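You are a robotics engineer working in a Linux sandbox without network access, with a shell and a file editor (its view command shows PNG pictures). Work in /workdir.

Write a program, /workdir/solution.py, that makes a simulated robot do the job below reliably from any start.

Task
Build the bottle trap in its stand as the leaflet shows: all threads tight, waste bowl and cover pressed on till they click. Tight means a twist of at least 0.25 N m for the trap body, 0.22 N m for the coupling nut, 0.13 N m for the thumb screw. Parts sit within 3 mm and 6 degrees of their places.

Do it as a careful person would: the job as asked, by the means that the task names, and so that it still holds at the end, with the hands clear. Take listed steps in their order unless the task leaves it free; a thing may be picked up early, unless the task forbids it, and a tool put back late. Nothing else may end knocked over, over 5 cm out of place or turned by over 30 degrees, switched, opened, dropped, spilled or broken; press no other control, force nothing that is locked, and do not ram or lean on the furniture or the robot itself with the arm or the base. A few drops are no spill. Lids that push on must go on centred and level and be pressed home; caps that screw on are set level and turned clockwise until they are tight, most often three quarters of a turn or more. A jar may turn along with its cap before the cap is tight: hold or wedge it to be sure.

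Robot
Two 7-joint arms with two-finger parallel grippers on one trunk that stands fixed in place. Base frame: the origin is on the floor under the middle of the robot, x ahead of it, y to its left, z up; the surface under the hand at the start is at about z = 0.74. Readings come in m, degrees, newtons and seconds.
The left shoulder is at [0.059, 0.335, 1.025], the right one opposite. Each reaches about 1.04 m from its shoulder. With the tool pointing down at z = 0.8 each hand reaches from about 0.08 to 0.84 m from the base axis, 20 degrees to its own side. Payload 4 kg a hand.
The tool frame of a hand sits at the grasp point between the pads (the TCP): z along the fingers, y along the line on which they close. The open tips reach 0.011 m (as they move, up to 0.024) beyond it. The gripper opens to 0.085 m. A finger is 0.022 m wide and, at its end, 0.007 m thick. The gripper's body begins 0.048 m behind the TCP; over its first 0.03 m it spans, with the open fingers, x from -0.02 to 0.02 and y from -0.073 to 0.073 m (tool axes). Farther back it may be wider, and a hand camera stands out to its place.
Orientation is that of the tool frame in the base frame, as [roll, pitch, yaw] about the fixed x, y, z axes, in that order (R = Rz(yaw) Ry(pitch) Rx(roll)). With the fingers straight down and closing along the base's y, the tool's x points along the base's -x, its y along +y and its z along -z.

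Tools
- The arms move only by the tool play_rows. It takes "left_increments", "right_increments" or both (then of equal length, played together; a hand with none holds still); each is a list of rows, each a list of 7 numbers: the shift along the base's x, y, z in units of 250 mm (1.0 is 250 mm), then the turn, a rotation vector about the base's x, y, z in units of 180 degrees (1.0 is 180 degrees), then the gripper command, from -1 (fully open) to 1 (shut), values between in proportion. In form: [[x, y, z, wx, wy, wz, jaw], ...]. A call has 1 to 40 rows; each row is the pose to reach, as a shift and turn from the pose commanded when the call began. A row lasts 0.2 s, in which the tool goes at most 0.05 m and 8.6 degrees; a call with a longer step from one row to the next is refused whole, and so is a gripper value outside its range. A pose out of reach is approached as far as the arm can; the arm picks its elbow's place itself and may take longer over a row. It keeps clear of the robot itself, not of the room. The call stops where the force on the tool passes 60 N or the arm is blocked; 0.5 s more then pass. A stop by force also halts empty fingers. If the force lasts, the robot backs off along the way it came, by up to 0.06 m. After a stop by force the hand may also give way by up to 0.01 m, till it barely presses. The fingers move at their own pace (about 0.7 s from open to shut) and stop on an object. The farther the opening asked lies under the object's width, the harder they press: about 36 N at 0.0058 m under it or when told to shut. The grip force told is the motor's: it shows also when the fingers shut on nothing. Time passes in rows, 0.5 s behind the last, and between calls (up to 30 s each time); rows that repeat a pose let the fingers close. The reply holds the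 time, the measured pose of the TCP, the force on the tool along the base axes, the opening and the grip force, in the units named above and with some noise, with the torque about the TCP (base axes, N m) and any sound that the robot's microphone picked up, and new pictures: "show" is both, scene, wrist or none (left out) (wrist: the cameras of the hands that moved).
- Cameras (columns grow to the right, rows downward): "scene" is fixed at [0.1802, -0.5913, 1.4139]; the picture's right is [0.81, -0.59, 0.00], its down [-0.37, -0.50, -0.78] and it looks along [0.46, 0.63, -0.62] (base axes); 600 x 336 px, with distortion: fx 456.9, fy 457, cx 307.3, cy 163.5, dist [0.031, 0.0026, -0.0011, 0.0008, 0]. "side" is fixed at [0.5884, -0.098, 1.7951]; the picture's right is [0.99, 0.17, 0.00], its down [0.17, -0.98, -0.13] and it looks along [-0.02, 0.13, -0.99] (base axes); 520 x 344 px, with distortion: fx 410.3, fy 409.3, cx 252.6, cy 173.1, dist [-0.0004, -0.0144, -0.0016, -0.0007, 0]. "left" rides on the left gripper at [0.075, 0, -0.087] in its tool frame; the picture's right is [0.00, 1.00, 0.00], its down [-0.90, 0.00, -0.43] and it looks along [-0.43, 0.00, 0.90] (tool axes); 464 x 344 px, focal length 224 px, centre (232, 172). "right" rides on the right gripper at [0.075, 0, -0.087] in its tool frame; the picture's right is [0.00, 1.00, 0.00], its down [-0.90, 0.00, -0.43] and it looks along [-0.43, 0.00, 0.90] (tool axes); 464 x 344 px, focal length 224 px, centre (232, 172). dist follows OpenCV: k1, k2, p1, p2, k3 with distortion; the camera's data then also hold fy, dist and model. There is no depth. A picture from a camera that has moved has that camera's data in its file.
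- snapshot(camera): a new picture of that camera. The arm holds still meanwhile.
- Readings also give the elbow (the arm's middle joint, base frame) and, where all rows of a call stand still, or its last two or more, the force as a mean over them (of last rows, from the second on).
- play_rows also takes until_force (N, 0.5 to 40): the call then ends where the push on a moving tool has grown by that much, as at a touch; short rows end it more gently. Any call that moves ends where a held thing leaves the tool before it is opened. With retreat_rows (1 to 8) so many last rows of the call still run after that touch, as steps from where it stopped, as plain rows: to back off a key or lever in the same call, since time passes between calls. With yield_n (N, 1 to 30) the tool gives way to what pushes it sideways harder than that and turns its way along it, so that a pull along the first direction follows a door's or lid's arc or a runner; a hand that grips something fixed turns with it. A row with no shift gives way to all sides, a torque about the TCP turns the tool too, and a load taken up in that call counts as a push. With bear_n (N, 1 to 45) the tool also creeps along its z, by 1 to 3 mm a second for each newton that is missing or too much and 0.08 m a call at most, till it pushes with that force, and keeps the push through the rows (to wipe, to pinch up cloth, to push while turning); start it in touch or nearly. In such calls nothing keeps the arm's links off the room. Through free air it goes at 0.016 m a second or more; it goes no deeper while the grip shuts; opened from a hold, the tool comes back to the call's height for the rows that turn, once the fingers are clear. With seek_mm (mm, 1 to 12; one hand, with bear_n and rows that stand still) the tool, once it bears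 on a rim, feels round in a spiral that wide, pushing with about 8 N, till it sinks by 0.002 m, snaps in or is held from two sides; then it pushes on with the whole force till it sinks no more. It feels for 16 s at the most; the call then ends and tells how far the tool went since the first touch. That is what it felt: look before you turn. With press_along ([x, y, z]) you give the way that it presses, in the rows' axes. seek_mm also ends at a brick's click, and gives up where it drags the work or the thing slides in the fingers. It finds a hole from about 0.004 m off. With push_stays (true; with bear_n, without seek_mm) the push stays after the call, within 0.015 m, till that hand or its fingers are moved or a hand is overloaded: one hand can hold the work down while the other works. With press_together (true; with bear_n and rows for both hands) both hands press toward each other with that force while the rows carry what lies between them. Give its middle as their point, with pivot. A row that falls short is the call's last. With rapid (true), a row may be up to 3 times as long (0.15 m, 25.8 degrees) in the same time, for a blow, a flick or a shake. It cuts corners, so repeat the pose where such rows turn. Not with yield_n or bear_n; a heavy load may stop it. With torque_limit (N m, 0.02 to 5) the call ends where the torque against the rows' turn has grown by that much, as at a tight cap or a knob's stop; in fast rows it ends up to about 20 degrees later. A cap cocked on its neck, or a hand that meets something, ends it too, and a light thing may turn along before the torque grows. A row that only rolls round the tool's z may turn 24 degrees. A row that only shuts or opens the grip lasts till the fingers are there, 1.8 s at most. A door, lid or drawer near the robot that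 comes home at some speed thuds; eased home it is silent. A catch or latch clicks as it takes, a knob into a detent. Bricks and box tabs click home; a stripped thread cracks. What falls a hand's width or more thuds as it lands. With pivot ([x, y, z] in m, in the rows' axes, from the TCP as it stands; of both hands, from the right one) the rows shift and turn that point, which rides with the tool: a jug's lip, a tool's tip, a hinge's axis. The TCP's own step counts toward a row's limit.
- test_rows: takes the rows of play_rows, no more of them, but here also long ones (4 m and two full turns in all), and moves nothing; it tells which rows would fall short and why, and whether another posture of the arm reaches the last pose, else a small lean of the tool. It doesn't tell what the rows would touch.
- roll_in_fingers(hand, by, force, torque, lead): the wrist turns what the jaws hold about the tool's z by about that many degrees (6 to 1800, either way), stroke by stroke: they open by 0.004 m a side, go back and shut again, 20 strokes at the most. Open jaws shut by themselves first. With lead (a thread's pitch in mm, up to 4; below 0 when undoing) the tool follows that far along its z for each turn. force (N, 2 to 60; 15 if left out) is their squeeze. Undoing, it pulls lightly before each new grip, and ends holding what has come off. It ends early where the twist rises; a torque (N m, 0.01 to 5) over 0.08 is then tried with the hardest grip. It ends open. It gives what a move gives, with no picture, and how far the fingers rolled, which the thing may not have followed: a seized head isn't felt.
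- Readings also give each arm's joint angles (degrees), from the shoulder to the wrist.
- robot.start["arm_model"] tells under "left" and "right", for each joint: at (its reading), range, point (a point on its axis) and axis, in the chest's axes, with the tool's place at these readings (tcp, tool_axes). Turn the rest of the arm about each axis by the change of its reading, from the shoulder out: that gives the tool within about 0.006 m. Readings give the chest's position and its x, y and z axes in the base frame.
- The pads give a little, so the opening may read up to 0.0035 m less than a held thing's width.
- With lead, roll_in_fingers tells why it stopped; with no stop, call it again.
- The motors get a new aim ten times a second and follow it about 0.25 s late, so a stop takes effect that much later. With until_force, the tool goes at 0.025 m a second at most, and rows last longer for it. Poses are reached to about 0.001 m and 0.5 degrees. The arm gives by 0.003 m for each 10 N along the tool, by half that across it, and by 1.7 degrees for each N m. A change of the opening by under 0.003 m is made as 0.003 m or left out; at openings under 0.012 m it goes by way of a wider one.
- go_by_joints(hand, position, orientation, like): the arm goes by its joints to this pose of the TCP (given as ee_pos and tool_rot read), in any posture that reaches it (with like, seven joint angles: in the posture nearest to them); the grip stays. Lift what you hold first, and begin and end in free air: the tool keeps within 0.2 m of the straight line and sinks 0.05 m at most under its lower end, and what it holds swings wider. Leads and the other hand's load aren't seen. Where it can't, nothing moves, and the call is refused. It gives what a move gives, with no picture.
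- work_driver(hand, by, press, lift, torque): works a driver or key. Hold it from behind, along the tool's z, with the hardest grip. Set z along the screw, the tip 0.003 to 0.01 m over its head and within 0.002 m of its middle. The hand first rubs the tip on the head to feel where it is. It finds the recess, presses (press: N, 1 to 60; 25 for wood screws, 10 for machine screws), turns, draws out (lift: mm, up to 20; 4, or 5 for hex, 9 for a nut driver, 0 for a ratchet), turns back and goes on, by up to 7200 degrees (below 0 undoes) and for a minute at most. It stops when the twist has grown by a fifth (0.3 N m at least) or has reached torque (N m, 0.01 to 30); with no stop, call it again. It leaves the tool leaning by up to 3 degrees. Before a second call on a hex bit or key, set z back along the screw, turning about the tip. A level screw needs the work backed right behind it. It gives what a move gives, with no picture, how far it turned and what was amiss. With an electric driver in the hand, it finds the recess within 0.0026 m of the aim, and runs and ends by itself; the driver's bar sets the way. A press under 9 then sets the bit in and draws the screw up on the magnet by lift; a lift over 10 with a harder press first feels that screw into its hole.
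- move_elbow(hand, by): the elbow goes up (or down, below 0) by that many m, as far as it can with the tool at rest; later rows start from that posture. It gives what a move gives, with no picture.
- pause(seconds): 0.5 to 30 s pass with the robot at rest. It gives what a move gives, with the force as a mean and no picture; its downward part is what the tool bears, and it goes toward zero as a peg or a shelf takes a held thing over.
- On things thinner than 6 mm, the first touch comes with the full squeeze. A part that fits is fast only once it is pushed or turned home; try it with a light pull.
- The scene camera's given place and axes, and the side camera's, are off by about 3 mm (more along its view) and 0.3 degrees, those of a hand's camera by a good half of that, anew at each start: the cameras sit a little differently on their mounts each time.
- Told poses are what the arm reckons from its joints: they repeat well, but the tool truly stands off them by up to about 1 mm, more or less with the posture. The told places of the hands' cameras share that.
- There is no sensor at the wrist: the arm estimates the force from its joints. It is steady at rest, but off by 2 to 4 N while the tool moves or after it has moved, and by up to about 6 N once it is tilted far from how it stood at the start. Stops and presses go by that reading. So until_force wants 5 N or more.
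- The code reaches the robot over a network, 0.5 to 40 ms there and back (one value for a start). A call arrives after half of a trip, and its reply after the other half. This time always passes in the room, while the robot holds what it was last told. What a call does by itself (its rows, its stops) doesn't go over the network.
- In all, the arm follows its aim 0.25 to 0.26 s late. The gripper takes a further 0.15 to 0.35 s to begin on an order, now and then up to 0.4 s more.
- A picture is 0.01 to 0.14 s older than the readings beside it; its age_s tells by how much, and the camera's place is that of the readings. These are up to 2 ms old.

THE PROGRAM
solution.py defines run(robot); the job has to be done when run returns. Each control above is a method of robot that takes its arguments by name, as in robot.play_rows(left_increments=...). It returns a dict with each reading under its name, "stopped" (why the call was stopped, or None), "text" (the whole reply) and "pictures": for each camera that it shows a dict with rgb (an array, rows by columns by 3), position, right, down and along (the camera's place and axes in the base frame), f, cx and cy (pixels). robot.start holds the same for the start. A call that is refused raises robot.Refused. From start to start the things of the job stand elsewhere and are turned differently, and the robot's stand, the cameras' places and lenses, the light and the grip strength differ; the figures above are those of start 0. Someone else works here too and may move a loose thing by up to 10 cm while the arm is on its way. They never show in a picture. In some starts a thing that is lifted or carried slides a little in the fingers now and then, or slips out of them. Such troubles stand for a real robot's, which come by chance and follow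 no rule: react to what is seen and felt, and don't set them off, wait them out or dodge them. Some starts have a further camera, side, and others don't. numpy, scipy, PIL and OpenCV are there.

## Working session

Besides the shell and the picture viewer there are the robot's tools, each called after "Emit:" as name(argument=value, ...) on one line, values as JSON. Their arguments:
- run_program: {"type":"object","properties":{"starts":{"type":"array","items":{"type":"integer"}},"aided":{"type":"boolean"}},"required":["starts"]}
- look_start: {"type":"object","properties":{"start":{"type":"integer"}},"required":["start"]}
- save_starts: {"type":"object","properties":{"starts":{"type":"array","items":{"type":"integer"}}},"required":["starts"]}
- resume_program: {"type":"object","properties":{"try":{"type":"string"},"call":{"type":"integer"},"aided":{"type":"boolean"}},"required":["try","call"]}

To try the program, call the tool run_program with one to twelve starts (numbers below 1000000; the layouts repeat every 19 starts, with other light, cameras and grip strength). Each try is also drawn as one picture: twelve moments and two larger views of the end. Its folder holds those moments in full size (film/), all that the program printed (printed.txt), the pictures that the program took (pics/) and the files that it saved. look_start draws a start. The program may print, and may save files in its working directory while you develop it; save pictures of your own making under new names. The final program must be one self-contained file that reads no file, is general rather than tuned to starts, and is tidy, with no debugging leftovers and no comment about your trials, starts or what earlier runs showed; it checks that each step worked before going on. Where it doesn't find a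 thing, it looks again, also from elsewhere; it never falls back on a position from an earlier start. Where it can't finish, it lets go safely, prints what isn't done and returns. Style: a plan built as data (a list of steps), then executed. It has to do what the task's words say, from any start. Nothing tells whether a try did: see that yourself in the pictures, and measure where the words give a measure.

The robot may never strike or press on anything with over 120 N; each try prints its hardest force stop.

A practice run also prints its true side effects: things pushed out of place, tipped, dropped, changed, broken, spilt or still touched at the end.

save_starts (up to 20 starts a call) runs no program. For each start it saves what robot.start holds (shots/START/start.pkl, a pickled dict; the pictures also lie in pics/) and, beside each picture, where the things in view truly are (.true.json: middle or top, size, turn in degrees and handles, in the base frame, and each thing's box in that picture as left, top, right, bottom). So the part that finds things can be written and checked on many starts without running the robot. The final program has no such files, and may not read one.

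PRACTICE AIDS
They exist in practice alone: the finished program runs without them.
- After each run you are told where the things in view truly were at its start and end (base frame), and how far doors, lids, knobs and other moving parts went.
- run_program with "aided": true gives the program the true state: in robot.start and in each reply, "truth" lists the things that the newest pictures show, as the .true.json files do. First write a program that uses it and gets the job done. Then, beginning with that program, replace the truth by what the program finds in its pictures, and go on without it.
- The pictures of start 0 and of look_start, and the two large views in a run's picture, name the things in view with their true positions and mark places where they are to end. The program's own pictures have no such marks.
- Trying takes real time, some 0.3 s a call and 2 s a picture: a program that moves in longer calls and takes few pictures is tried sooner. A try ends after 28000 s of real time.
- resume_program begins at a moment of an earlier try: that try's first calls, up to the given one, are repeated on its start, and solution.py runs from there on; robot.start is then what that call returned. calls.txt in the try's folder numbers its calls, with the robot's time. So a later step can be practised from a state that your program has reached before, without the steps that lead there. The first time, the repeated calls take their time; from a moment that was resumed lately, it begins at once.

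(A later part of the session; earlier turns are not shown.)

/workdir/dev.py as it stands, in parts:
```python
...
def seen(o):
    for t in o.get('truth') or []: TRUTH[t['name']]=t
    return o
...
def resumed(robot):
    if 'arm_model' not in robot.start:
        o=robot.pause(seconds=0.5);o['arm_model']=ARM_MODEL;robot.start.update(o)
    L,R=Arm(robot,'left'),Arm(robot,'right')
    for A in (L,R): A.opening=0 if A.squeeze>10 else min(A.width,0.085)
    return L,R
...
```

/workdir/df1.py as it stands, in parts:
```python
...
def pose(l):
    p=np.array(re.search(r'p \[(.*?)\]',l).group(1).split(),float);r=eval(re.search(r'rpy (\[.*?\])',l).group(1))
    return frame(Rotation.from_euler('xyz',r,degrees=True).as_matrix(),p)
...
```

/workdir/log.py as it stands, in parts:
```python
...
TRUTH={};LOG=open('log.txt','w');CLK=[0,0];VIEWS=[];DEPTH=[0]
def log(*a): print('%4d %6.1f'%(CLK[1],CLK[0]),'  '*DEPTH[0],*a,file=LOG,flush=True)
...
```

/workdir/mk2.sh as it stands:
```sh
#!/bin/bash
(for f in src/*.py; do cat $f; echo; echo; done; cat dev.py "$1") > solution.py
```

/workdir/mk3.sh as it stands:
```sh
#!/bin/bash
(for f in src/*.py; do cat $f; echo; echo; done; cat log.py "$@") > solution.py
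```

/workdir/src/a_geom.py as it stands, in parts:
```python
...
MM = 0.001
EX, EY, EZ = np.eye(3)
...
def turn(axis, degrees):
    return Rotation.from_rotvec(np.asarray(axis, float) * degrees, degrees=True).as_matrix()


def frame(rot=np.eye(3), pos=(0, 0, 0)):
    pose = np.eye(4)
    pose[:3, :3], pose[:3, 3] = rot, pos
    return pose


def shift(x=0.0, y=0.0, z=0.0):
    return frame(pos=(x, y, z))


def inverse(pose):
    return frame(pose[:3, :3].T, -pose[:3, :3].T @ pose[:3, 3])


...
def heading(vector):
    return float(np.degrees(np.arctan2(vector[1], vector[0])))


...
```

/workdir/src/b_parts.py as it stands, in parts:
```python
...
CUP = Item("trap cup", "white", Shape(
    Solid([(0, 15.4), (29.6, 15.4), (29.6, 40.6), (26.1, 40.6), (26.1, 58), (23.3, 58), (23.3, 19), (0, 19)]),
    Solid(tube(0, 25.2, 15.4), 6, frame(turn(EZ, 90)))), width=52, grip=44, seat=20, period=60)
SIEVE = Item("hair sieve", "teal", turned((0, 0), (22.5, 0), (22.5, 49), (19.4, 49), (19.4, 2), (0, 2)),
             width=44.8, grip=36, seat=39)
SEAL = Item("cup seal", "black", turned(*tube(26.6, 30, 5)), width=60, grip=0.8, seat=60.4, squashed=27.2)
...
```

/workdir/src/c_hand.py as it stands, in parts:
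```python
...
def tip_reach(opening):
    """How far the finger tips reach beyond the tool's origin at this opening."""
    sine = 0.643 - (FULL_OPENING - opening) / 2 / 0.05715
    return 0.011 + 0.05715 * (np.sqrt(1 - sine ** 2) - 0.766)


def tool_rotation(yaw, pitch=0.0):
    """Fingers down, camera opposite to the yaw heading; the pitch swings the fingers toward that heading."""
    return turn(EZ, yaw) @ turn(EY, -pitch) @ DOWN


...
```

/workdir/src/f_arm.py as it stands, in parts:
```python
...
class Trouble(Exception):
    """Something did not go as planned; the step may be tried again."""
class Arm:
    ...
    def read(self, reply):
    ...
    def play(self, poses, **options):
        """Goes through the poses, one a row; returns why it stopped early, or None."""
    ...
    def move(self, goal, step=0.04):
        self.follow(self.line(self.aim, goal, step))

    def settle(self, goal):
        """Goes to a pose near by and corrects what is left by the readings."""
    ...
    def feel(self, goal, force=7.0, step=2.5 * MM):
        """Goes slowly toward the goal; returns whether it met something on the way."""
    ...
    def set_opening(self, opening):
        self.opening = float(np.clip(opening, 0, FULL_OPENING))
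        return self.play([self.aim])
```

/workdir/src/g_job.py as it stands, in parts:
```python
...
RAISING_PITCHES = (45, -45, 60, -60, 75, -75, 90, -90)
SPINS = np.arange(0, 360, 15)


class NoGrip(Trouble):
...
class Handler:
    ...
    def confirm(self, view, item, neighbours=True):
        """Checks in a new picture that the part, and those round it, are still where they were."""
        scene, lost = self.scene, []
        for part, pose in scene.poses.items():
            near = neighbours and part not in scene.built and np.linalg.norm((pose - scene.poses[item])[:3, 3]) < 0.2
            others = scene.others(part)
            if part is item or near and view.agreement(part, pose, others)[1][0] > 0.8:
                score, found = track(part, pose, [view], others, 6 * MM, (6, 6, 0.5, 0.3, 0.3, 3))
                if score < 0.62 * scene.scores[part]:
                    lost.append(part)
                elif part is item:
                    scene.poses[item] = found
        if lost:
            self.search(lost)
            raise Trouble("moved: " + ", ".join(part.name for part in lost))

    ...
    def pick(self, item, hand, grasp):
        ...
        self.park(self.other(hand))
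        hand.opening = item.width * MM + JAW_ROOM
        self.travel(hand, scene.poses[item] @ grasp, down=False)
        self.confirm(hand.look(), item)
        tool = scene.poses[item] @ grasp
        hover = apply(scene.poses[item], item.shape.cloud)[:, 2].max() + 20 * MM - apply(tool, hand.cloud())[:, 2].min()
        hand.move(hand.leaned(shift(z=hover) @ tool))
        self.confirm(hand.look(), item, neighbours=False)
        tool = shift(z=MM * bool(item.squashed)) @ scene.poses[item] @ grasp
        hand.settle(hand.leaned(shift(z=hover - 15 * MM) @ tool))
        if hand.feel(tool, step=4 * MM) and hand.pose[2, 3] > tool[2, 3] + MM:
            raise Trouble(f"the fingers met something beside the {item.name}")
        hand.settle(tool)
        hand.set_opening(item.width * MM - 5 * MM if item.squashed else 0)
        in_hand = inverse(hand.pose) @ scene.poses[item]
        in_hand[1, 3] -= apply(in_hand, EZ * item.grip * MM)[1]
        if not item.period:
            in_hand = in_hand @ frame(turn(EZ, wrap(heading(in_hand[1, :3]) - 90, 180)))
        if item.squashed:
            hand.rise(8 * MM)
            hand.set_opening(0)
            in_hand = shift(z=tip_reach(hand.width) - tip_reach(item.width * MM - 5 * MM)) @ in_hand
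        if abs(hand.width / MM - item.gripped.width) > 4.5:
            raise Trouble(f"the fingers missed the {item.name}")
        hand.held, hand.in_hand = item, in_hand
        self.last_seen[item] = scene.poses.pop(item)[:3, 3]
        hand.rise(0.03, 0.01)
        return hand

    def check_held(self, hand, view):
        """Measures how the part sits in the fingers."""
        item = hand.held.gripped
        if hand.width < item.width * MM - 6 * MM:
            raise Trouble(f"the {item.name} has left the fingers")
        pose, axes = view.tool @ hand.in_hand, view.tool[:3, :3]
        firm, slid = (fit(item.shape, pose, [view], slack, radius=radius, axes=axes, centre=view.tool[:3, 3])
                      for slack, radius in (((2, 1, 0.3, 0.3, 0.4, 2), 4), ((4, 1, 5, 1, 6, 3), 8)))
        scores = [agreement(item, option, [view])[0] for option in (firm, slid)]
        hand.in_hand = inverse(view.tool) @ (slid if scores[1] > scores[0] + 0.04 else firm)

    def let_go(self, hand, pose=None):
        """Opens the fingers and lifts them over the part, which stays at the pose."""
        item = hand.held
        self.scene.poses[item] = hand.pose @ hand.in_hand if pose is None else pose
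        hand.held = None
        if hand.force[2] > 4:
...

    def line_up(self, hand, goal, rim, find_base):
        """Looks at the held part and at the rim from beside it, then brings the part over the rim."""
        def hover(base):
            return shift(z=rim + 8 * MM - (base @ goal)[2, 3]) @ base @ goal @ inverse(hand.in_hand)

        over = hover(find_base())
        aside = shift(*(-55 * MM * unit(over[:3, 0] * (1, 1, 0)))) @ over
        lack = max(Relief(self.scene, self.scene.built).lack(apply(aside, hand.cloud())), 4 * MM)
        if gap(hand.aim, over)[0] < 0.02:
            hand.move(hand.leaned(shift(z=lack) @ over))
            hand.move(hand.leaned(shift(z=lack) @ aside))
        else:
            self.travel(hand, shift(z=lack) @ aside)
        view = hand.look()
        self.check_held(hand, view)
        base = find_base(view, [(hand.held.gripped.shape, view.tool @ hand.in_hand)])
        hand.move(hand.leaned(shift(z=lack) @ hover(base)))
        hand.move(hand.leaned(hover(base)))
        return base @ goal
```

```bash
cd /workdir; tail -n +24 runs/029_start7/log.txt | cut -c1-220 | head -70
```

```text
      cup seal       0.51 [640.9 130.  762.9] yaw -0.2 tilt 0.1 TRUE [641. 131.] yaw -90.0 tilt 0 z [0.763, 0.768]
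 stand [586.4   0.7 756. ] yaw 0.1 tilt 0.0TRUE [586.   1.] yaw -90.0 tilt 0 z [0.756, 0.79]
  45  105.7  insert ==== trap cup
  45  105.7    choose: left pitch 0 posture [ 0.46 40.93  3.32] -> [ 0.64 66.37 -2.42]
  49  111.5      confirm: 0.71/0.76 [460.4 129.7 756.2] yaw 59.8 tilt 0.2 TRUE [461. 131.] yaw -90.0 tilt 0 z [0.756, 0.814]
  52  113.6      confirm: 0.68/0.76 [460.2 129.8 756.2] yaw 59.3 tilt 0.2 TRUE [461. 131.] yaw -90.0 tilt 0 z [0.756, 0.814]
  57  118.2      feel: False l [459.9 130.  820. ] F[-1.6 -0.5  1.8] T[-0.04 -0.26  0.05] w 62.0 g 0 goal [460.1 129.9 820.9] 
  63  124.0    pick: l [460.  130.  851.3] F[-2.1 -0.5 -0.7] T[-0.01 -0.35  0.04] w 51.2 g 35
  66  127.7    check_held: in hand [ 0.1  1.1 64.5] axis [ -0.02  -0.05 -57.3 ] | [538.1  27.1 802.2] yaw 60.7 tilt 0.1 TRUE [538.  28.] yaw -89.0 tilt 0 z [0.802, 0.86]
  66  127.7    find_tower: stand 0.81 [585.6   0.  756. ] yaw 0.2 tilt 0.0 TRUE [586.   1.] yaw -90.0 tilt 0 z [0.756, 0.79]
  73  135.7        ! play_rows stopped in row 11 (left hand): the force on the tool changed by as much as was asked; the commanded pose now l
  73  135.7    feel: True l [586.5   1.  840.9] F[-1.5 -0.4  1.9] T[ 0.13 -0.23  0.17] w 51.2 g 36 goal [586.    1.  836.5] foot 776.3
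  77  138.7    inspect: True 0.69 [585.4  -0.5 776.2] yaw 60.2 tilt 0.2 vs [585.6   0.  776. ] TRUE [586.   1.] yaw -90.0 tilt 0 z [0.776, 0.834]
  77  138.7  insert ==== hair sieve
  77  138.7    choose: left pitch 0 posture [ 0.51 46.21 -6.56] -> [ 0.64 67.88 -2.61]
  80  141.9      confirm: 0.74/0.77 [459.   30.8 756.2] yaw -0.4 tilt 0.2 TRUE [460.  32.] yaw -22.0 tilt 0 z [0.756, 0.805]
  83  143.9      confirm: 0.71/0.77 [459.2  30.8 756.2] yaw -0.5 tilt 0.2 TRUE [460.  32.] yaw -22.0 tilt 0 z [0.756, 0.805]
  88  148.5      feel: False l [459.1  30.1 813.8] F[-2.  -0.8  2.7] T[ 0.13 -0.37  0.09] w 55.2 g 0 goal [459.4  30.8 814.1] 
  94  154.5    pick: l [459.2  30.5 843.7] F[-0.8 -0.9 -0.3] T[ 0.09 -0.2  -0.01] w 44.0 g 36
  97  158.0    check_held: in hand [-1.6  1.7 57.4] axis [  0.62  -0.56 -57.29] | [528.7  -2.2 845.7] yaw 0.1 tilt 0.9 TRUE [530.  -1.] yaw 9.0 tilt 0 z [0.845, 0.895]
  97  158.0    find_tower: trap cup 0.75 [586.1  -0.5 776. ] yaw 60.2 tilt 0.0 TRUE [586.   1.] yaw -90.0 tilt 0 z [0.776, 0.834]
 104  168.0        ! play_rows stopped in row 23 (left hand): the force on the tool changed by as much as was asked; the commanded pose now l
 104  168.0    feel: True l [586.6   0.6 855.8] F[-1.3 -0.7  0.6] T[ 0.17 -0.14  0.1 ] w 44.0 g 36 goal [587.    0.7 848.5] foot 798.3
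 109  172.4    check_held: in hand [-1.2  1.8 57.4] axis [  0.63  -0.57 -57.29] | [531.2  -1.1 845.6] yaw 0.1 tilt 0.2 TRUE [532.   0.] yaw 9.0 tilt 1 z [0.845, 0.895]
 109  172.4    find_tower: trap cup 0.74 [586.4  -0.3 776. ] yaw 60.2 tilt 0.0 TRUE [586.   1.] yaw -90.0 tilt 0 z [0.776, 0.834]
 116  182.3        ! play_rows stopped in row 23 (left hand): the force on the tool changed by as much as was asked; the commanded pose now l
 116  182.3    feel: True l [587.3   1.  855.8] F[-0.8 -2.2  1. ] T[ 0.41 -0.11  0.17] w 44.0 g 36 goal [587.5   1.  848.5] foot 798.3
 121  186.6    check_held: in hand [-1.5  2.2 57.4] axis [  0.68  -0.57 -57.29] | [531.7  -0.6 845.9] yaw 0.2 tilt 0.1 TRUE [533.   1.] yaw 9.0 tilt 1 z [0.845, 0.895]
 121  186.6    find_tower: trap cup 0.76 [586.5  -0.2 776. ] yaw 60.2 tilt 0.0 TRUE [587.   1.] yaw -90.0 tilt 0 z [0.776, 0.834]
 128  196.4        ! play_rows stopped in row 23 (left hand): the force on the tool changed by as much as was asked; the commanded pose now l
 128  196.4    feel: True l [587.    1.2 856. ] F[-0.9 -1.2  2. ] T[ 0.12 -0.07  0.1 ] w 44.0 g 36 goal [586.7   1.5 848.5] foot 798.5
 133  200.7    check_held: in hand [-1.3  2.1 57.4] axis [  0.74  -0.57 -57.29] | [531.6   0.5 845.8] yaw 0.2 tilt 0.2 TRUE [532.   2.] yaw 9.0 tilt 1 z [0.845, 0.895]
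 133  200.7    find_tower: trap cup 0.77 [586.6  -0.  776. ] yaw 60.2 tilt 0.0 TRUE [587.   1.] yaw -90.0 tilt 0 z [0.776, 0.834]
 140  210.5        ! play_rows stopped in row 23 (left hand): the force on the tool changed by as much as was asked; the commanded pose now l
 140  210.5    feel: True l [587.3   1.4 855.9] F[-1.5  0.4  3. ] T[ 0.02 -0.04  0.29] w 44.0 g 36 goal [588.3   1.5 848.5] foot 798.4
 145  214.7    check_held: in hand [-1.9  2.1 57.4] axis [  0.83  -0.57 -57.29] | [532.1   0.9 845.8] yaw 0.2 tilt 0.2 TRUE [533.   2.] yaw 9.0 tilt 1 z [0.845, 0.895]
 145  214.7    find_tower: trap cup 0.78 [586.3  -0.  776. ] yaw 60.2 tilt 0.0 TRUE [587.   1.] yaw -90.0 tilt 0 z [0.776, 0.834]
 152  224.5        ! play_rows stopped in row 23 (left hand): the force on the tool changed by as much as was asked; the commanded pose now l
 152  224.5    feel: True l [586.3   1.4 855.8] F[-1.4 -0.2  1.7] T[-0.03 -0.17  0.06] w 44.0 g 36 goal [586.2   1.4 848.5] foot 798.3
 153  226.0  Traceback (most recent call last):
  File "solution.py", line 1569, in run
    try: _run(Spy(robot))
         ~~~~^^^^^^^^^^^^
  File "solution.py", line 1493, in run
    step.skill(builder, step)
    ~~~~~~~~~~^^^^^^^^^^^^^^^
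  File "solution.py", line 1530, in g
    try: r=f(*a,**k)
           ~^^^^^^^^
  File "solution.py", line 1356, in insert
    place = self.thread_in(hand, goal, self.rim(step), partial(self.find_tower, step.guide), 0 if step.early else 4 * MM)
  File "solution.py", line 1258, in thread_in
    raise Trouble(f"the {item.name} does not go in")
<run_path>.Trouble: the hair sieve does not go in
```

```bash
cd /workdir; sed -i 's/width=44.8, grip=36, seat=39/width=44.8, grip=40.5, seat=39/' src/b_parts.py; ./mk3.sh
cat > lg.sh <<'E'
#!/bin/bash
# usage: lg.sh RUN [from-regex] : shows the log
f=$(ls -d runs/$1*/ | head -1)log.txt
if [ -n "$2" ]; then sed -n "/$2/,\$p" $f; else cat $f; fi | grep -v 'the force on the tool changed' | grep -v 'move_elbow None' | grep -v '^    \(try\|[~ ]*\^\)' | cut -c1-${W:-230}
E
chmod +x lg.sh
```

```text
(no output)
```

Emit:
run_program(starts=[7], aided=true)

```text
start 7: the program ran to its end; ended at 208 s after 150 calls; force stops 0; side effects: none; picture: runs/030_start7/film.png
truly, at the start (base frame, m): trap cup middle [0.461, 0.131, 0.785], turned -90.0 degrees; hair sieve middle [0.46, 0.032, 0.78], turned -22.0 degrees; cup seal middle [0.641, 0.131, 0.765], turned -90.0 degrees; dip pipe middle [0.551, 0.221, 0.819], turned -90.0 degrees; pipe washer middle [0.461, 0.221, 0.766], turned -90.0 degrees; slip ring middle [0.461, 0.306, 0.765], turned -90.0 degrees; waste gasket middle [0.551, -0.129, 0.765], turned -90.0 degrees; fibre washer middle [0.641, -0.129, 0.765], turned -90.0 degrees; waste strainer middle [0.478, -0.285, 0.765], turned -161.0 degrees; trap body middle [0.641, 0.241, 0.794], turned 90.0 degrees; coupling nut middle [0.544, 0.335, 0.77], turned 14.0 degrees; waste bowl middle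 [0.461, -0.129, 0.78], turned -90.0 degrees; thumb screw middle [0.492, -0.203, 0.765], turned -143.0 degrees; waste cover middle [0.59, -0.21, 0.765], turned 71.0 degrees; trap stand middle [0.586, 0.001, 0.773], turned -90.0 degrees; trap parts board middle [0.546, 0.001, 0.759], turned -90.0 degrees
truly, at the end (base frame, m): trap cup middle [0.586, 0.001, 0.805], turned -92.0 degrees; hair sieve middle [0.586, 0.001, 0.819], turned 9.0 degrees; cup seal middle [0.641, 0.13, 0.765], turned -91.0 degrees; dip pipe middle [0.551, 0.221, 0.819], turned -90.0 degrees; pipe washer middle [0.461, 0.221, 0.766], turned -90.0 degrees; slip ring middle [0.461, 0.306, 0.765], turned -90.0 degrees; waste gasket middle [0.551, -0.129, 0.765], turned -90.0 degrees; fibre washer middle [0.641, -0.129, 0.765], turned -90.0 degrees; waste strainer middle [0.478, -0.285, 0.765], turned -161.0 degrees; trap body middle [0.641, 0.241, 0.794], turned 90.0 degrees; coupling nut middle [0.544, 0.335, 0.77], turned 14.0 degrees; waste bowl middle [0.461, -0.129, 0.78], turned -90.0 degrees; thumb screw middle [0.494, -0.205, 0.765], turned -54.0 degrees; waste cover middle [0.59, -0.21, 0.765], turned 71.0 degrees; trap stand middle [0.586, 0.001, 0.773], turned -90.0 degrees; trap parts board middle [0.546, 0.001, 0.759], turned -90.0 degrees
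truly, parts that move: brown mailer left inner wall turns from 90 (shut) to 0 (open) degrees: 0 at the start, 0 to 0 on the way, 0 at the end; brown mailer left front ear turns from 90 (shut) to 0 (open) degrees: -0 at the start, -0 to -0 on the way, -0 at the end
EXC Trouble('the fingers missed the cup seal')
```

```bash
cd /workdir; ./lg.sh 030 '==== hair' | head -120
```

```text
 101  159.2  insert ==== hair sieve
 101  159.2    choose: left pitch 0 posture [ 0.51 46.9  -6.99] -> [ 0.64 68.47 -2.64]
 104  162.4      confirm: 0.74/0.79 [459.1  30.8 756.6] yaw -0.1 tilt 0.1 TRUE [460.  32.] yaw -22.0 tilt 0 z [0.756, 0.805]
 107  164.4      confirm: 0.72/0.79 [459.1  30.9 756.7] yaw -0.1 tilt 0.2 TRUE [460.  32.] yaw -22.0 tilt 0 z [0.756, 0.805]
 112  168.5      feel: False l [458.7  30.4 819.4] F[-1.1 -0.7  0.7] T[ 0.14 -0.21  0.12] w 54.4 g 0 goal [459.3  30.9 819.1] 
 118  174.6    pick: l [459.4  31.1 849.5] F[-0.5 -0.4 -0.1] T[ 0.11 -0.06  0.04] w 44.4 g 35
 121  178.1    check_held: in hand [-0.7  0.7 61.7] axis [ -0.12   0.14 -57.3 ] | [529.5  -1.1 845.9] yaw 0.4 tilt 0.2 TRUE [530.  -1.] yaw 9.0 tilt 0 z [0.845, 0.894]
 121  178.1    find_tower: trap cup 0.75 [585.6   0.3 776. ] yaw 60.3 tilt 0.0 TRUE [586.   1.] yaw -92.0 tilt 0 z [0.776, 0.834]
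 128  188.1    feel: True l [586.4   1.5 857.8] F[-1.3 -1.1  1.6] T[ 0.21 -0.21  0.17] w 44.4 g 35 goal [586.4   1.1 852.7] foot 796.1
 132  191.1    inspect: True 0.65 [585.4   0.4 795.8] yaw 0.3 tilt 0.5 vs [585.6   0.3 795. ] TRUE [586.   1.] yaw 9.0 tilt 0 z [0.795, 0.844]
 132  191.1  drop_over ==== cup seal
 132  191.1    choose: left pitch 0 posture [ 0.62 58.16 40.91] -> [ 0.64 65.74 -2.6 ]
 135  195.2      confirm: 0.45/0.52 [640.3 130.1 763. ] yaw -0.2 tilt 0.1 TRUE [641. 131.] yaw -90.0 tilt 0 z [0.763, 0.768]
 138  197.5      confirm: 0.54/0.52 [640.  130.5 763.1] yaw -0.2 tilt 0.1 TRUE [641. 131.] yaw -90.0 tilt 0 z [0.763, 0.768]
 143  201.4      feel: False l [639.9 130.  783. ] F[-0.9 -1.5  1.7] T[ 0.25 -0.11  0.14] w 70.0 g 0 goal [640.  130.5 783.8] 
 150  208.0  Traceback (most recent call last):
  File "solution.py", line 1569, in run
  File "solution.py", line 1493, in run
    step.skill(builder, step)
  File "solution.py", line 1530, in g
  File "solution.py", line 1373, in drop_over
    hand, goal = self.fetch(step)
  File "solution.py", line 1340, in fetch
    self.pick(item, hand, grasp)
  File "solution.py", line 1530, in g
  File "solution.py", line 1175, in pick
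    raise Trouble(f"the fingers missed the {item.name}")
<run_path>.Trouble: the fingers missed the cup seal
```

```bash
cd /workdir; ./lg.sh 030 '==== trap cup' | head -18; tail -12 runs/030_start7/calls.txt; ls runs/030_start7 runs/030_start7/film; cat e8.py; cat devlib.py | head -70
```

```text
  45  106.1  insert ==== trap cup
  45  106.1    choose: left pitch 0 posture [ 0.46 40.83 -2.39] -> [ 0.64 66.36 -2.42]
  49  111.8      confirm: 0.75/0.75 [460.3 129.9 756.2] yaw 63.0 tilt 0.3 TRUE [461. 131.] yaw -90.0 tilt 0 z [0.756, 0.814]
  52  114.0      confirm: 0.67/0.75 [460.3 129.9 756.2] yaw 61.6 tilt 0.2 TRUE [461. 131.] yaw -90.0 tilt 0 z [0.756, 0.814]
  57  118.5      feel: False l [460.4 129.9 821. ] F[-1.5 -0.2  2.2] T[ 0.04 -0.18  0.13] w 62.0 g 0 goal [460.1 130.  820.9] 
  63  124.5    pick: l [459.6 129.8 851.3] F[-1.8  0.2  0.2] T[-0.08 -0.28  0.11] w 51.6 g 36
  66  128.2    check_held: in hand [-0.   1.8 65.1] axis [  0.34  -0.34 -57.3 ] | [538.1  27.7 802. ] yaw 61.3 tilt 0.3 TRUE [539.  28.] yaw -91.0 tilt 0 z [0.802, 0.86]
  66  128.2    find_tower: stand 0.80 [585.8   0.2 756. ] yaw 0.2 tilt 0.0 TRUE [586.   1.] yaw -90.0 tilt 0 z [0.756, 0.79]
  73  134.8    feel: True l [586.    1.7 852.7] F[-0.2  0.   1. ] T[ 0.12 -0.04  0.07] w 51.6 g 36 goal [586.2   1.6 837.2] foot 787.5
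  78  138.2    check_held: in hand [-0.4  2.  65.1] axis [  0.43  -0.36 -57.3 ] | [538.7  27.4 801.8] yaw 59.9 tilt 0.3 TRUE [540.  29.] yaw -92.0 tilt 0 z [0.801, 0.86]
  78  138.2    find_tower: stand 0.82 [585.5  -0.1 756. ] yaw 0.2 tilt 0.0 TRUE [586.   1.] yaw -90.0 tilt 0 z [0.756, 0.79]
  85  144.9    feel: True l [586.1   1.3 852.2] F[-0.4 -1.8  0.2] T[ 0.22 -0.09  0.07] w 51.6 g 35 goal [586.7   1.  837.1] foot 787.0
  90  148.3    check_held: in hand [-0.   2.1 65.1] axis [  0.52  -0.37 -57.3 ] | [538.6  27.8 802.6] yaw 59.9 tilt 0.2 TRUE [539.  29.] yaw -92.0 tilt 0 z [0.802, 0.86]
  90  148.3    find_tower: stand 0.82 [585.6  -0.1 756. ] yaw 0.3 tilt 0.0 TRUE [586.   1.] yaw -90.0 tilt 0 z [0.756, 0.79]
  97  156.1    feel: True l [585.7   1.5 841.6] F[ 0.1 -1.   2.8] T[0.11 0.   0.18] w 51.6 g 35 goal [585.4   1.9 837.2] foot 776.4
 101  159.2    inspect: True 0.69 [585.2  -0.1 776.2] yaw 61.3 tilt 0.2 vs [585.6  -0.1 776. ] TRUE [586.   1.] yaw -92.0 tilt 0 z [0.776, 0.834]
 101  159.2  insert ==== hair sieve
 101  159.2    choose: left pitch 0 posture [ 0.51 46.9  -6.99] -> [ 0.64 68.47 -2.64]
139 198.3 s play_rows
140 199.0 s play_rows
141 199.7 s play_rows
142 200.5 s play_rows
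143 201.4 s play_rows
144 202.1 s play_rows
145 202.8 s play_rows
146 203.5 s play_rows
147 204.3 s play_rows
148 205.8 s play_rows
149 206.5 s play_rows
150 208.0 s play_rows
runs/030_start7:
calls.txt
film
film.png
log.txt
pics
printed.txt
solution.py
views.pkl

runs/030_start7/film:
00_0s.png
01_23s.png
02_37s.png
03_53s.png
04_82s.png
05_98s.png
06_112s.png
07_127s.png
08_142s.png
09_167s.png
10_188s.png
11_208s.png
def run(robot):
    L,R=resumed(robot);T=TRUTH
    def mean(tag,n=8):
        v=[]
        for i in range(n):
            o=robot.pause(seconds=0.5 if i%2 else 2);v.append([o['right_ft_torque'][2],o['left_ft_torque'][2]])
        v=np.array(v);print(tag,'R',v[:,0],'mean %.3f'%v[:,0].mean(),'L mean %.3f sd %.3f'%(v[:,1].mean(),v[:,1].std()))
    def spin(d,step=8,**kw):
        n=int(np.ceil(abs(d)/step));a=R.aim;y0=heading(R.pose[:3,0])
        s=R.play([turned_about(a,a[:3,3],turn(EZ,-d*(i+1)/n)) for i in range(n)],**kw);print('spin',d,kw,'went %.1f'%wrap(y0-heading(R.pose[:3,0])),R.torque,(s or '')[:90],[l for l in R.reply['text'].split('\n') if 'heard' in l])
    R.set_opening(0.03);spin(10);mean('free cw');R.set_opening(0);mean('grip');tr(robot,'thumb screw')
    for lim in (0.08,0.12,0.16,0.2,0.25):
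        spin(40,4,torque_limit=lim);mean('held',6);R.set_opening(0.03);mean('open',6);tr(robot,'thumb screw');R.set_opening(0)
    R.set_opening(0.03);spin(-60,20);R.set_opening(0)
    spin(120,10);mean('held',6);R.set_opening(0.03);mean('open',6);tr(robot,'thumb screw','waste bowl')
    spin(-120,20)
    o=robot.roll_in_fingers(hand='right',by=90,force=60,torque=0.3,lead=1);print(o['text'][-400:]);tr(robot,'thumb screw','waste bowl')
import numpy as np, cv2, pickle
from scipy.spatial.transform import Rotation as Rot
np.set_printoptions(suppress=True,precision=4,linewidth=200)
DOWN=np.diag([-1.,1.,-1.])
def rz(a): return Rot.from_euler('z',a,degrees=True).as_matrix()
def ry(a): return Rot.from_euler('y',a,degrees=True).as_matrix()
def rx(a): return Rot.from_euler('x',a,degrees=True).as_matrix()
CAM=np.array([0.075,0,-0.087])
TRUTH={}
def seen(o):
    for t in o.get('truth') or []: TRUTH[t['name']]=t
    return o
class Arm:
    def __init__(s,robot,side):
        s.r=robot;s.side=side;s.take(robot.start if side+'_ee_pos' in robot.start else robot.pause(seconds=0.5));s.pc,s.Rc=s.p,s.R
        s.jaw=1. if s.g>10 else jawfor(s.w)
    def take(s,o):
        s.o=seen(o);k=s.side
        s.p=np.array(o[k+'_ee_pos']);s.R=Rot.from_euler('xyz',o[k+'_tool_rot'],degrees=True).as_matrix()
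        s.F=np.array(o[k+'_force']);s.T=np.array(o[k+'_ft_torque']);s.w=o[k+'_width'];s.g=o[k+'_grasp_force'];s.q=np.array(o[k+'_joint angles'])
        return o
    def sync(s): s.pc,s.Rc=s.p,s.R
    def play(s,rows,**kw):
        o=s.take(s.r.play_rows(**{s.side+'_increments':[list(map(float,r)) for r in rows]},**kw))
        r=np.array(rows[-1]);s.pc=s.pc+r[:3]*0.25;s.Rc=Rot.from_rotvec(r[3:6]*np.pi).as_matrix()@s.Rc
        if o['stopped'] or 'bear_n' in kw or 'yield_n' in kw or np.linalg.norm(s.pc-s.p)>0.006: s.sync()
        return o
    def go(s,p=None,R=None,jaw=None,step=0.045,rstep=8.,hold=0,yaw=None,**kw):
        p=s.pc if p is None else np.array(p,float)
        if yaw is not None: R=rz(yaw)@s.Rc
        R=s.Rc if R is None else R
        if jaw is not None: s.jaw=jaw
        d=p-s.pc;w=Rot.from_matrix(R@s.Rc.T).as_rotvec(degrees=True) if yaw is None else np.array([0,0,yaw])
        n=max(1,int(np.ceil(max(np.linalg.norm(d)/step,np.linalg.norm(w)/rstep))))
        left=n
        while left:
            m=min(left,40-hold);left-=m
            rows=[[*(d*i/n/0.25),*(w*i/n/180),s.jaw] for i in range(1,m+1)]
            o=s.play(rows+[rows[-1]]*hold,**kw)
            if o['stopped']: break
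        return o
    def up(s,dz,**kw): return s.go(s.pc+[0,0,dz],**kw)
    def grip(s,jaw):
        s.jaw=jaw
        return s.play([[0,0,0,0,0,0,jaw]])
    def snap(s):
        return seen(s.r.snapshot(camera=s.side))['pictures'][s.side]
    def look(s,target,dist,yaw=0,pitch=0):
        R=rz(yaw)@ry(-pitch)@DOWN
        a=R@np.array([-0.43,0,0.903])
        o=s.go(np.array(target)-a*dist-R@CAM,R)
        return s.snap()
    def yaw(s): v=s.R@DOWN.T;return np.degrees(np.arctan2(v[1,0],v[0,0]))
    def info(s,tag=''):
        t=s.o['text'];snd=[l for l in t.split('\n') if not l.startswith(('clock','left','right','chest'))]
        print(tag,s.side[0],np.round(s.p*1000,1),'yaw',round(s.yaw(),1),'F',s.F,'T',s.T,'w',round(s.w*1000,1),'g',s.g,'q7',s.q[6],*[x[:230] for x in snd])
def tip(w):
    s=0.643-(0.0425-w/2)/0.05715
    return 0.011+0.05715*(np.sqrt(1-s*s)-0.766)
def jawfor(w): return float(np.clip(1-2*w/0.085,-1,1))
def tr(robot,*names,cam='scene'):
    seen(robot.snapshot(camera=cam))
    for n in names:
        t=TRUTH[n];print('   ',n,t['centre'],'yaw',t['yaw'],'tilt',t['tilt'],t['foot_top_z'])
def pick(A,xy,ztip,w,yaw=0,extra=0.02,high=1.0,jaw=1):
    p=np.array([xy[0],xy[1],ztip+tip(w)])
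    A.go([A.pc[0],A.pc[1],max(high,A.pc[2])])
    A.go([p[0],p[1],high],rz(yaw)@DOWN,jaw=jawfor(w+extra))
    A.go(p+[0,0,0.03]);A.go(p,step=0.015);A.grip(jaw);A.info('pick');A.up(0.02,step=0.01);A.go([p[0],p[1],high])
def place(A,xy,ztip,w,yaw=0,above=0.025,f=8):
```

```bash
cd /workdir; cat > x1.py <<'E'
def run(robot):
    L,R=resumed(robot);A=L;T=TRUTH
    def st(tag):
        seen(robot.snapshot(camera='left'));t=T['cup seal'];print(tag,t['centre'],t['tilt'],t['foot_top_z'],'w %.1f tip %.1f'%(A.width*1000,(A.pose[2,3]-tip_reach(A.width))*1000),A.force,A.squeeze,A.reply['stopped'])
    P=A.aim.copy()
    for tipz,w,rise in ((0.7648,55,(8,)),(0.7638,55,(8,)),(0.7638,52,(8,)),(0.7648,45,(8,)),(0.7648,0,(8,))):
        seen(robot.snapshot(camera='left'));c=T['cup seal']['centre']
        A.set_opening(0.07);A.settle(frame(P[:3,:3],[c[0]-0.0005,c[1]-0.001,tipz+tip_reach(0.06)]));st('at %s %s'%(tipz,w))
        A.set_opening(w*MM);st(' grip');A.play([shift(z=0.008)@A.aim]);st(' up');A.set_opening(0);st(' shut')
        if A.width>0.01: A.play([frame(P[:3,:3],[c[0],c[1],0.7645+tip_reach(0.027)])]*2)
        A.set_opening(0.08);st(' open')
E
./mk2.sh x1.py
```

```text
(no output)
```

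Emit:
resume_program(try="030_start7", call=143, aided=true)

```text
start 7: the program ran to its end; ended at 249 s after 73 calls; force stops 0; side effects: none; picture: runs/031_start7/film.png
truly, at the start (base frame, m): trap cup middle [0.461, 0.131, 0.785], turned -90.0 degrees; hair sieve middle [0.46, 0.032, 0.78], turned -22.0 degrees; cup seal middle [0.641, 0.131, 0.765], turned -90.0 degrees; dip pipe middle [0.551, 0.221, 0.819], turned -90.0 degrees; pipe washer middle [0.461, 0.221, 0.766], turned -90.0 degrees; slip ring middle [0.461, 0.306, 0.765], turned -90.0 degrees; waste gasket middle [0.551, -0.129, 0.765], turned -90.0 degrees; fibre washer middle [0.641, -0.129, 0.765], turned -90.0 degrees; waste strainer middle [0.478, -0.285, 0.765], turned -161.0 degrees; trap body middle [0.641, 0.241, 0.794], turned 90.0 degrees; coupling nut middle [0.544, 0.335, 0.77], turned 14.0 degrees; waste bowl middle [0.461, -0.129, 0.78], turned -90.0 degrees; thumb screw middle [0.492, -0.203, 0.765], turned -143.0 degrees; waste cover middle [0.59, -0.21, 0.765], turned 71.0 degrees; trap stand middle [0.586, 0.001, 0.773], turned -90.0 degrees; trap parts board middle [0.546, 0.001, 0.759], turned -90.0 degrees
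truly, at the end (base frame, m): trap cup middle [0.586, 0.001, 0.805], turned -92.0 degrees; hair sieve middle [0.586, 0.001, 0.819], turned 9.0 degrees; cup seal middle [0.635, 0.127, 0.765], turned -93.0 degrees; dip pipe middle [0.551, 0.221, 0.819], turned -90.0 degrees; pipe washer middle [0.461, 0.221, 0.766], turned -90.0 degrees; slip ring middle [0.461, 0.306, 0.765], turned -90.0 degrees; waste gasket middle [0.551, -0.129, 0.765], turned -90.0 degrees; fibre washer middle [0.641, -0.129, 0.765], turned -90.0 degrees; waste strainer middle [0.478, -0.285, 0.765], turned -161.0 degrees; trap body middle [0.641, 0.241, 0.794], turned 90.0 degrees; coupling nut middle [0.544, 0.335, 0.77], turned 14.0 degrees; waste bowl middle [0.461, -0.129, 0.78], turned -90.0 degrees; thumb screw middle [0.494, -0.205, 0.765], turned -54.0 degrees; waste cover middle [0.59, -0.21, 0.765], turned 71.0 degrees; trap stand middle [0.586, 0.001, 0.773], turned -90.0 degrees; trap parts board middle [0.546, 0.001, 0.759], turned -90.0 degrees
truly, parts that move: brown mailer left inner wall turns from 90 (shut) to 0 (open) degrees: 0 at the start, 0 to 0 on the way, 0 at the end; brown mailer left front ear turns from 90 (shut) to 0 (open) degrees: -0 at the start, -0 to -0 on the way, -0 at the end
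at 0.7648 55 [0.641, 0.131, 0.765] 0 [0.763, 0.768] w 70.4 tip 767.9 [-1.1 -2.4  1.1] 0.0 None
 grip [0.64, 0.13, 0.765] 0 [0.763, 0.768] w 56.0 tip 764.2 [-1.  -2.4  1.2] 1.5 None
 up [0.64, 0.13, 0.765] 0 [0.763, 0.768] w 55.2 tip 772.0 [-0.8 -1.5  0.6] 0.0 None
 shut [0.64, 0.13, 0.765] 0 [0.763, 0.768] w 0.0 tip 768.1 [-0.4 -1.4  1. ] 28.5 None
 open [0.64, 0.13, 0.765] 0 [0.763, 0.768] w 80.0 tip 779.2 [-0.4 -1.3  1.1] 0.0 None
at 0.7638 55 [0.64, 0.13, 0.765] 0 [0.763, 0.768] w 70.0 tip 767.0 [-0.7 -0.7  0.4] 0.0 None
 grip [0.639, 0.129, 0.765] 0 [0.763, 0.768] w 56.0 tip 763.5 [-0.7 -0.9  1. ] 1.2 None
 up [0.638, 0.129, 0.765] 0 [0.763, 0.768] w 55.2 tip 771.3 [-2.  -0.8  0.7] 0.2 None
 shut [0.638, 0.129, 0.765] 0 [0.763, 0.768] w 0.0 tip 767.4 [-2.1 -1.1  0.8] 27.1 None
 open [0.638, 0.129, 0.765] 0 [0.763, 0.768] w 80.8 tip 778.8 [-2.1 -1.2  0.8] 0.1 None
at 0.7638 52 [0.638, 0.129, 0.765] 0 [0.763, 0.768] w 70.8 tip 766.7 [-1.9 -1.7  1.2] 0.1 None
 grip [0.638, 0.128, 0.765] 0 [0.763, 0.768] w 52.8 tip 763.1 [-1.8 -1.6  2.2] 2.6 None
 up [0.638, 0.128, 0.766] 0 [0.764, 0.769] w 52.0 tip 770.5 [-1.6 -2.3  0.5] 1.4 None
 shut [0.638, 0.128, 0.765] 0 [0.763, 0.768] w 0.0 tip 767.2 [-1.5 -2.2  0.9] 27.4 None
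 open [0.638, 0.128, 0.765] 0 [0.763, 0.768] w 80.0 tip 778.3 [-1.5 -2.3  0.8] 0.1 None
at 0.7648 45 [0.638, 0.128, 0.765] 0 [0.763, 0.768] w 70.0 tip 766.7 [-0.8 -1.1  1.7] 0.1 None
 grip [0.637, 0.127, 0.766] 0 [0.763, 0.768] w 45.6 tip 762.8 [-1.1 -2.2  2.9] 6.0 None
 up [0.636, 0.127, 0.765] 0 [0.763, 0.768] w 51.6 tip 770.6 [-1.3 -1.8  1.3] 1.2 stopped in row 1 (left hand): the held thing left the tool; the commanded pose is now the measured one
 shut [0.636, 0.127, 0.765] 0 [0.763, 0.768] w 0.0 tip 767.3 [-1.3 -1.8  1.1] 25.3 None
 open [0.636, 0.127, 0.765] 0 [0.763, 0.768] w 80.8 tip 778.7 [-1.4 -1.9  1.2] 0.1 None
at 0.7648 0 [0.636, 0.127, 0.765] 0 [0.763, 0.768] w 70.8 tip 767.8 [-1.1 -2.1  1.8] 0.2 None
 grip [0.635, 0.126, 0.766] 0 [0.763, 0.768] w 26.8 tip 763.0 [-3.4 -1.5  6.8] 35.0 None
 up [0.635, 0.127, 0.771] 1 [0.768, 0.774] w 26.8 tip 768.3 [-2.  -1.6  1.3] 35.4 None
 shut [0.635, 0.127, 0.771] 1 [0.768, 0.774] w 26.8 tip 768.0 [-1.9 -1.4  1.4] 35.7 None
 open [0.635, 0.127, 0.765] 0 [0.763, 0.768] w 80.4 tip 775.9 [-1.4 -1.8  1.5] 0.0 None
```

```bash
cd /workdir; python3 - <<'E'
p='src/g_job.py';s=open(p).read()
s=s.replace('''        hand.set_opening(item.width * MM - 5 * MM if item.squashed else 0)
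''','''        hand.set_opening(0)
''')
s=s.replace('''        if item.squashed:
            hand.rise(8 * MM)
            hand.set_opening(0)
            in_hand = shift(z=tip_reach(hand.width) - tip_reach(item.width * MM - 5 * MM)) @ in_hand
''','')
s=s.replace("tool = shift(z=MM * bool(item.squashed)) @","tool = shift(z=1.5 * MM * bool(item.squashed)) @")
s=s.replace("6 * MM, (6, 6, 0.5, 0.3, 0.3, 3))","6 * MM, (6, 6, 0.5, 0.3, 0.3, 0.3 if part is CUP else 3))")
a=s.index("        item = hand.held\n        for nudge in");b=s.index('    def line_up')
s=s[:a]+'''        item = hand.held
        for nudges in NUDGES:
            place = self.line_up(hand, goal, rim, find_base)
            for x, y, spin in nudges:
                tool = place @ frame(turn(EZ, spin * (item is CUP)), (x * MM, y * MM, 0)) @ inverse(hand.in_hand)
                hand.settle(shift(z=rim + 2.5 * MM - place[2, 3]) @ tool)
                hand.feel(shift(z=-press_on) @ tool, step=2 * MM)
                foot = (hand.pose @ hand.in_hand)[2, 3]
                if foot < place[2, 3] + min(2.5 * MM, (rim - place[2, 3]) / 2):
                    return place @ frame(turn(EZ, spin * (item is CUP)))
                hand.rise(rim + 3 * MM - foot, 0.01)
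        raise Trouble(f"the {item.name} does not go in")

'''+s[b:]
s=s.replace("SPINS = np.arange(0, 360, 15)\n","""SPINS = np.arange(0, 360, 15)
NUDGES = (((0, 0, 0),), ((0, 0, 2.5), (0, 0, -2.5)), ((0.9, 0, 5), (-0.9, 0, -5), (0, 0.9, 8), (0, -0.9, -8)))
""")
open(p,'w').write(s)
E
./mk3.sh
```

```text
(no output)
```

Emit:
run_program(starts=[7], aided=true)

```text
start 7: the program ran to its end; ended at 189 s after 124 calls; force stops 0; side effects: trap board is still touched; picture: runs/032_start7/film.png
truly, at the start (base frame, m): trap cup middle [0.461, 0.131, 0.785], turned -90.0 degrees; hair sieve middle [0.46, 0.032, 0.78], turned -22.0 degrees; cup seal middle [0.641, 0.131, 0.765], turned -90.0 degrees; dip pipe middle [0.551, 0.221, 0.819], turned -90.0 degrees; pipe washer middle [0.461, 0.221, 0.766], turned -90.0 degrees; slip ring middle [0.461, 0.306, 0.765], turned -90.0 degrees; waste gasket middle [0.551, -0.129, 0.765], turned -90.0 degrees; fibre washer middle [0.641, -0.129, 0.765], turned -90.0 degrees; waste strainer middle [0.478, -0.285, 0.765], turned -161.0 degrees; trap body middle [0.641, 0.241, 0.794], turned 90.0 degrees; coupling nut middle [0.544, 0.335, 0.77], turned 14.0 degrees; waste bowl middle [0.461, -0.129, 0.78], turned -90.0 degrees; thumb screw middle [0.492, -0.203, 0.765], turned -143.0 degrees; waste cover middle [0.59, -0.21, 0.765], turned 71.0 degrees; trap stand middle [0.586, 0.001, 0.773], turned -90.0 degrees; trap parts board middle [0.546, 0.001, 0.759], turned -90.0 degrees
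truly, at the end (base frame, m): trap cup middle [0.586, 0.001, 0.805], turned -91.0 degrees; hair sieve middle [0.586, 0.001, 0.819], turned 10.0 degrees; cup seal middle [0.64, 0.129, 0.765], turned -90.0 degrees; dip pipe middle [0.551, 0.221, 0.819], turned -90.0 degrees; pipe washer middle [0.461, 0.221, 0.766], turned -90.0 degrees; slip ring middle [0.461, 0.306, 0.765], turned -90.0 degrees; waste gasket middle [0.551, -0.129, 0.765], turned -90.0 degrees; fibre washer middle [0.641, -0.129, 0.765], turned -90.0 degrees; waste strainer middle [0.478, -0.285, 0.765], turned -161.0 degrees; trap body middle [0.641, 0.241, 0.794], turned 90.0 degrees; coupling nut middle [0.544, 0.335, 0.77], turned 14.0 degrees; waste bowl middle [0.461, -0.129, 0.78], turned -90.0 degrees; thumb screw middle [0.494, -0.205, 0.765], turned -54.0 degrees; waste cover middle [0.59, -0.21, 0.765], turned 71.0 degrees; trap stand middle [0.586, 0.001, 0.773], turned -90.0 degrees; trap parts board middle [0.546, 0.001, 0.759], turned -90.0 degrees
truly, parts that move: brown mailer left inner wall turns from 90 (shut) to 0 (open) degrees: 0 at the start, 0 to 0 on the way, 0 at the end; brown mailer left front ear turns from 90 (shut) to 0 (open) degrees: -0 at the start, -0 to -0 on the way, -0 at the end
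EXC Trouble('the fingers missed the cup seal')
```

```bash
cd /workdir; ./lg.sh 032 '==== cup seal' | head -120
```

```text
 108  174.1  drop_over ==== cup seal
 108  174.1    choose: left pitch 0 posture [ 0.62 58.17 40.84] -> [ 0.64 65.78 -2.62]
 111  178.1      confirm: 0.45/0.53 [640.3 130.2 763. ] yaw -0.1 tilt 0.1 TRUE [641. 131.] yaw -90.0 tilt 0 z [0.763, 0.768]
 114  180.4      confirm: 0.55/0.53 [639.7 130.8 763.1] yaw -0.1 tilt 0.1 TRUE [641. 131.] yaw -90.0 tilt 0 z [0.763, 0.768]
 119  184.3      feel: False l [640.2 131.  784. ] F[-0.7 -2.3  0.7] T[ 0.35 -0.1   0.14] w 70.0 g 0 goal [639.7 130.8 784.3] 
 124  189.1  Traceback (most recent call last):
  File "solution.py", line 1566, in run
  File "solution.py", line 1490, in run
    step.skill(builder, step)
  File "solution.py", line 1527, in g
  File "solution.py", line 1370, in drop_over
    hand, goal = self.fetch(step)
  File "solution.py", line 1337, in fetch
    self.pick(item, hand, grasp)
  File "solution.py", line 1527, in g
  File "solution.py", line 1172, in pick
    raise Trouble(f"the fingers missed the {item.name}")
<run_path>.Trouble: the fingers missed the cup seal
```

```bash
cd /workdir; cat > x1.py <<'E'
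def run(robot):
    L,R=resumed(robot);A=L;T=TRUTH
    def st(tag):
        seen(robot.snapshot(camera='left'));t=T['cup seal'];print(tag,t['centre'],t['tilt'],t['foot_top_z'],'w %.1f tip %.1f'%(A.width*1000,(A.pose[2,3]-tip_reach(A.width))*1000),A.force,A.squeeze,A.reply['stopped'])
    P=A.aim.copy();st('start');print(heading(P[:3,1]))
    A.set_opening(0);st(' shut');A.play([A.aim]*3);st(' wait');A.play([shift(z=0.008)@A.aim]);st(' up')
    A.play([frame(P[:3,:3],[0.640,0.130,0.7645+tip_reach(0.027)])]*2);A.set_opening(0.08);A.rise(0.02)
    for yaw in (0,45,90):
      for tipz in (0.7638,0.7653):
        seen(robot.snapshot(camera='left'));c=T['cup seal']['centre'];Rt=tool_rotation(yaw)
        A.set_opening(0.07);A.move(frame(Rt,[c[0],c[1],0.8]));A.settle(frame(Rt,[c[0],c[1],tipz+tip_reach(0.06)]))
        A.set_opening(0);st('%s %s grip'%(yaw,tipz));A.play([shift(z=0.008)@A.aim]);st(' up')
        A.play([frame(Rt,[0.641,0.131,0.7645+tip_reach(0.027)])]*2)
        A.set_opening(0.08);A.rise(0.02)
E
./mk2.sh x1.py; cat > cut.sh <<'E'
E
```

```text
(no output)
```

Emit:
resume_program(try="032_start7", call=123, aided=true)

```text
start 7: the program crashed; ended at 201 s after 15 calls; force stops 0; side effects: st body is still touched; picture: runs/033_start7/film.png
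truly, at the start (base frame, m): trap cup middle [0.461, 0.131, 0.785], turned -90.0 degrees; hair sieve middle [0.46, 0.032, 0.78], turned -22.0 degrees; cup seal middle [0.641, 0.131, 0.765], turned -90.0 degrees; dip pipe middle [0.551, 0.221, 0.819], turned -90.0 degrees; pipe washer middle [0.461, 0.221, 0.766], turned -90.0 degrees; slip ring middle [0.461, 0.306, 0.765], turned -90.0 degrees; waste gasket middle [0.551, -0.129, 0.765], turned -90.0 degrees; fibre washer middle [0.641, -0.129, 0.765], turned -90.0 degrees; waste strainer middle [0.478, -0.285, 0.765], turned -161.0 degrees; trap body middle [0.641, 0.241, 0.794], turned 90.0 degrees; coupling nut middle [0.544, 0.335, 0.77], turned 14.0 degrees; waste bowl middle [0.461, -0.129, 0.78], turned -90.0 degrees; thumb screw middle [0.492, -0.203, 0.765], turned -143.0 degrees; waste cover middle [0.59, -0.21, 0.765], turned 71.0 degrees; trap stand middle [0.586, 0.001, 0.773], turned -90.0 degrees; trap parts board middle [0.546, 0.001, 0.759], turned -90.0 degrees
truly, at the end (base frame, m): trap cup middle [0.586, 0.001, 0.805], turned -91.0 degrees; hair sieve middle [0.586, 0.001, 0.819], turned 10.0 degrees; cup seal middle [0.64, 0.132, 0.765], turned -90.0 degrees; dip pipe middle [0.551, 0.221, 0.819], turned -90.0 degrees; pipe washer middle [0.461, 0.221, 0.766], turned -90.0 degrees; slip ring middle [0.461, 0.306, 0.765], turned -90.0 degrees; waste gasket middle [0.551, -0.129, 0.765], turned -90.0 degrees; fibre washer middle [0.641, -0.129, 0.765], turned -90.0 degrees; waste strainer middle [0.478, -0.285, 0.765], turned -161.0 degrees; trap body middle [0.641, 0.241, 0.794], turned 90.0 degrees; coupling nut middle [0.544, 0.335, 0.77], turned 14.0 degrees; waste bowl middle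 [0.461, -0.129, 0.78], turned -90.0 degrees; thumb screw middle [0.494, -0.205, 0.765], turned -54.0 degrees; waste cover middle [0.59, -0.21, 0.765], turned 71.0 degrees; trap stand middle [0.586, 0.001, 0.773], turned -90.0 degrees; trap parts board middle [0.546, 0.001, 0.759], turned -90.0 degrees
truly, parts that move: brown mailer left inner wall turns from 90 (shut) to 0 (open) degrees: 0 at the start, 0 to 0 on the way, 0 at the end; brown mailer left front ear turns from 90 (shut) to 0 (open) degrees: -0 at the start, -0 to -0 on the way, -0 at the end
start [0.641, 0.131, 0.765] 0 [0.763, 0.768] w 70.0 tip 767.4 [-0.4 -1.9  0.3] 0.1 None
-150.39999999999998
 shut [0.635, 0.128, 0.765] 0 [0.763, 0.768] w 0.0 tip 762.9 [-0.1 -0.1  4.8] 25.9 None
 wait [0.635, 0.128, 0.765] 0 [0.763, 0.768] w 0.0 tip 762.9 [ 0.  -0.1  4.8] 26.3 None
 up [0.635, 0.128, 0.765] 0 [0.763, 0.768] w 0.0 tip 768.3 [-0.8 -0.9 -1.1] 29.0 stopped in row 1 (left hand): the held thing left the tool; the commanded pose is now the measured one
Traceback (most recent call last):
  File "solution.py", line 1531, in run
    A.set_opening(0.07);A.move(frame(Rt,[c[0],c[1],0.8]));A.settle(frame(Rt,[c[0],c[1],tipz+tip_reach(0.06)]))
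                                                          ~~~~~~~~^^^^^^^^^^^^^^^^^^^^^^^^^^^^^^^^^^^^^^^^^^^^
  File "solution.py", line 924, in settle
    self.move(goal)
    ~~~~~~~~~^^^^^^
  File "solution.py", line 920, in move
    self.follow(self.line(self.aim, goal, step))
    ~~~~~~~~~~~^^^^^^^^^^^^^^^^^^^^^^^^^^^^^^^^^
  File "solution.py", line 890, in follow
    raise Trouble(f"the {self.side} hand did not arrive ({stopped or 'it fell short'})")
<run_path>.Trouble: the left hand did not arrive (it fell short)
```

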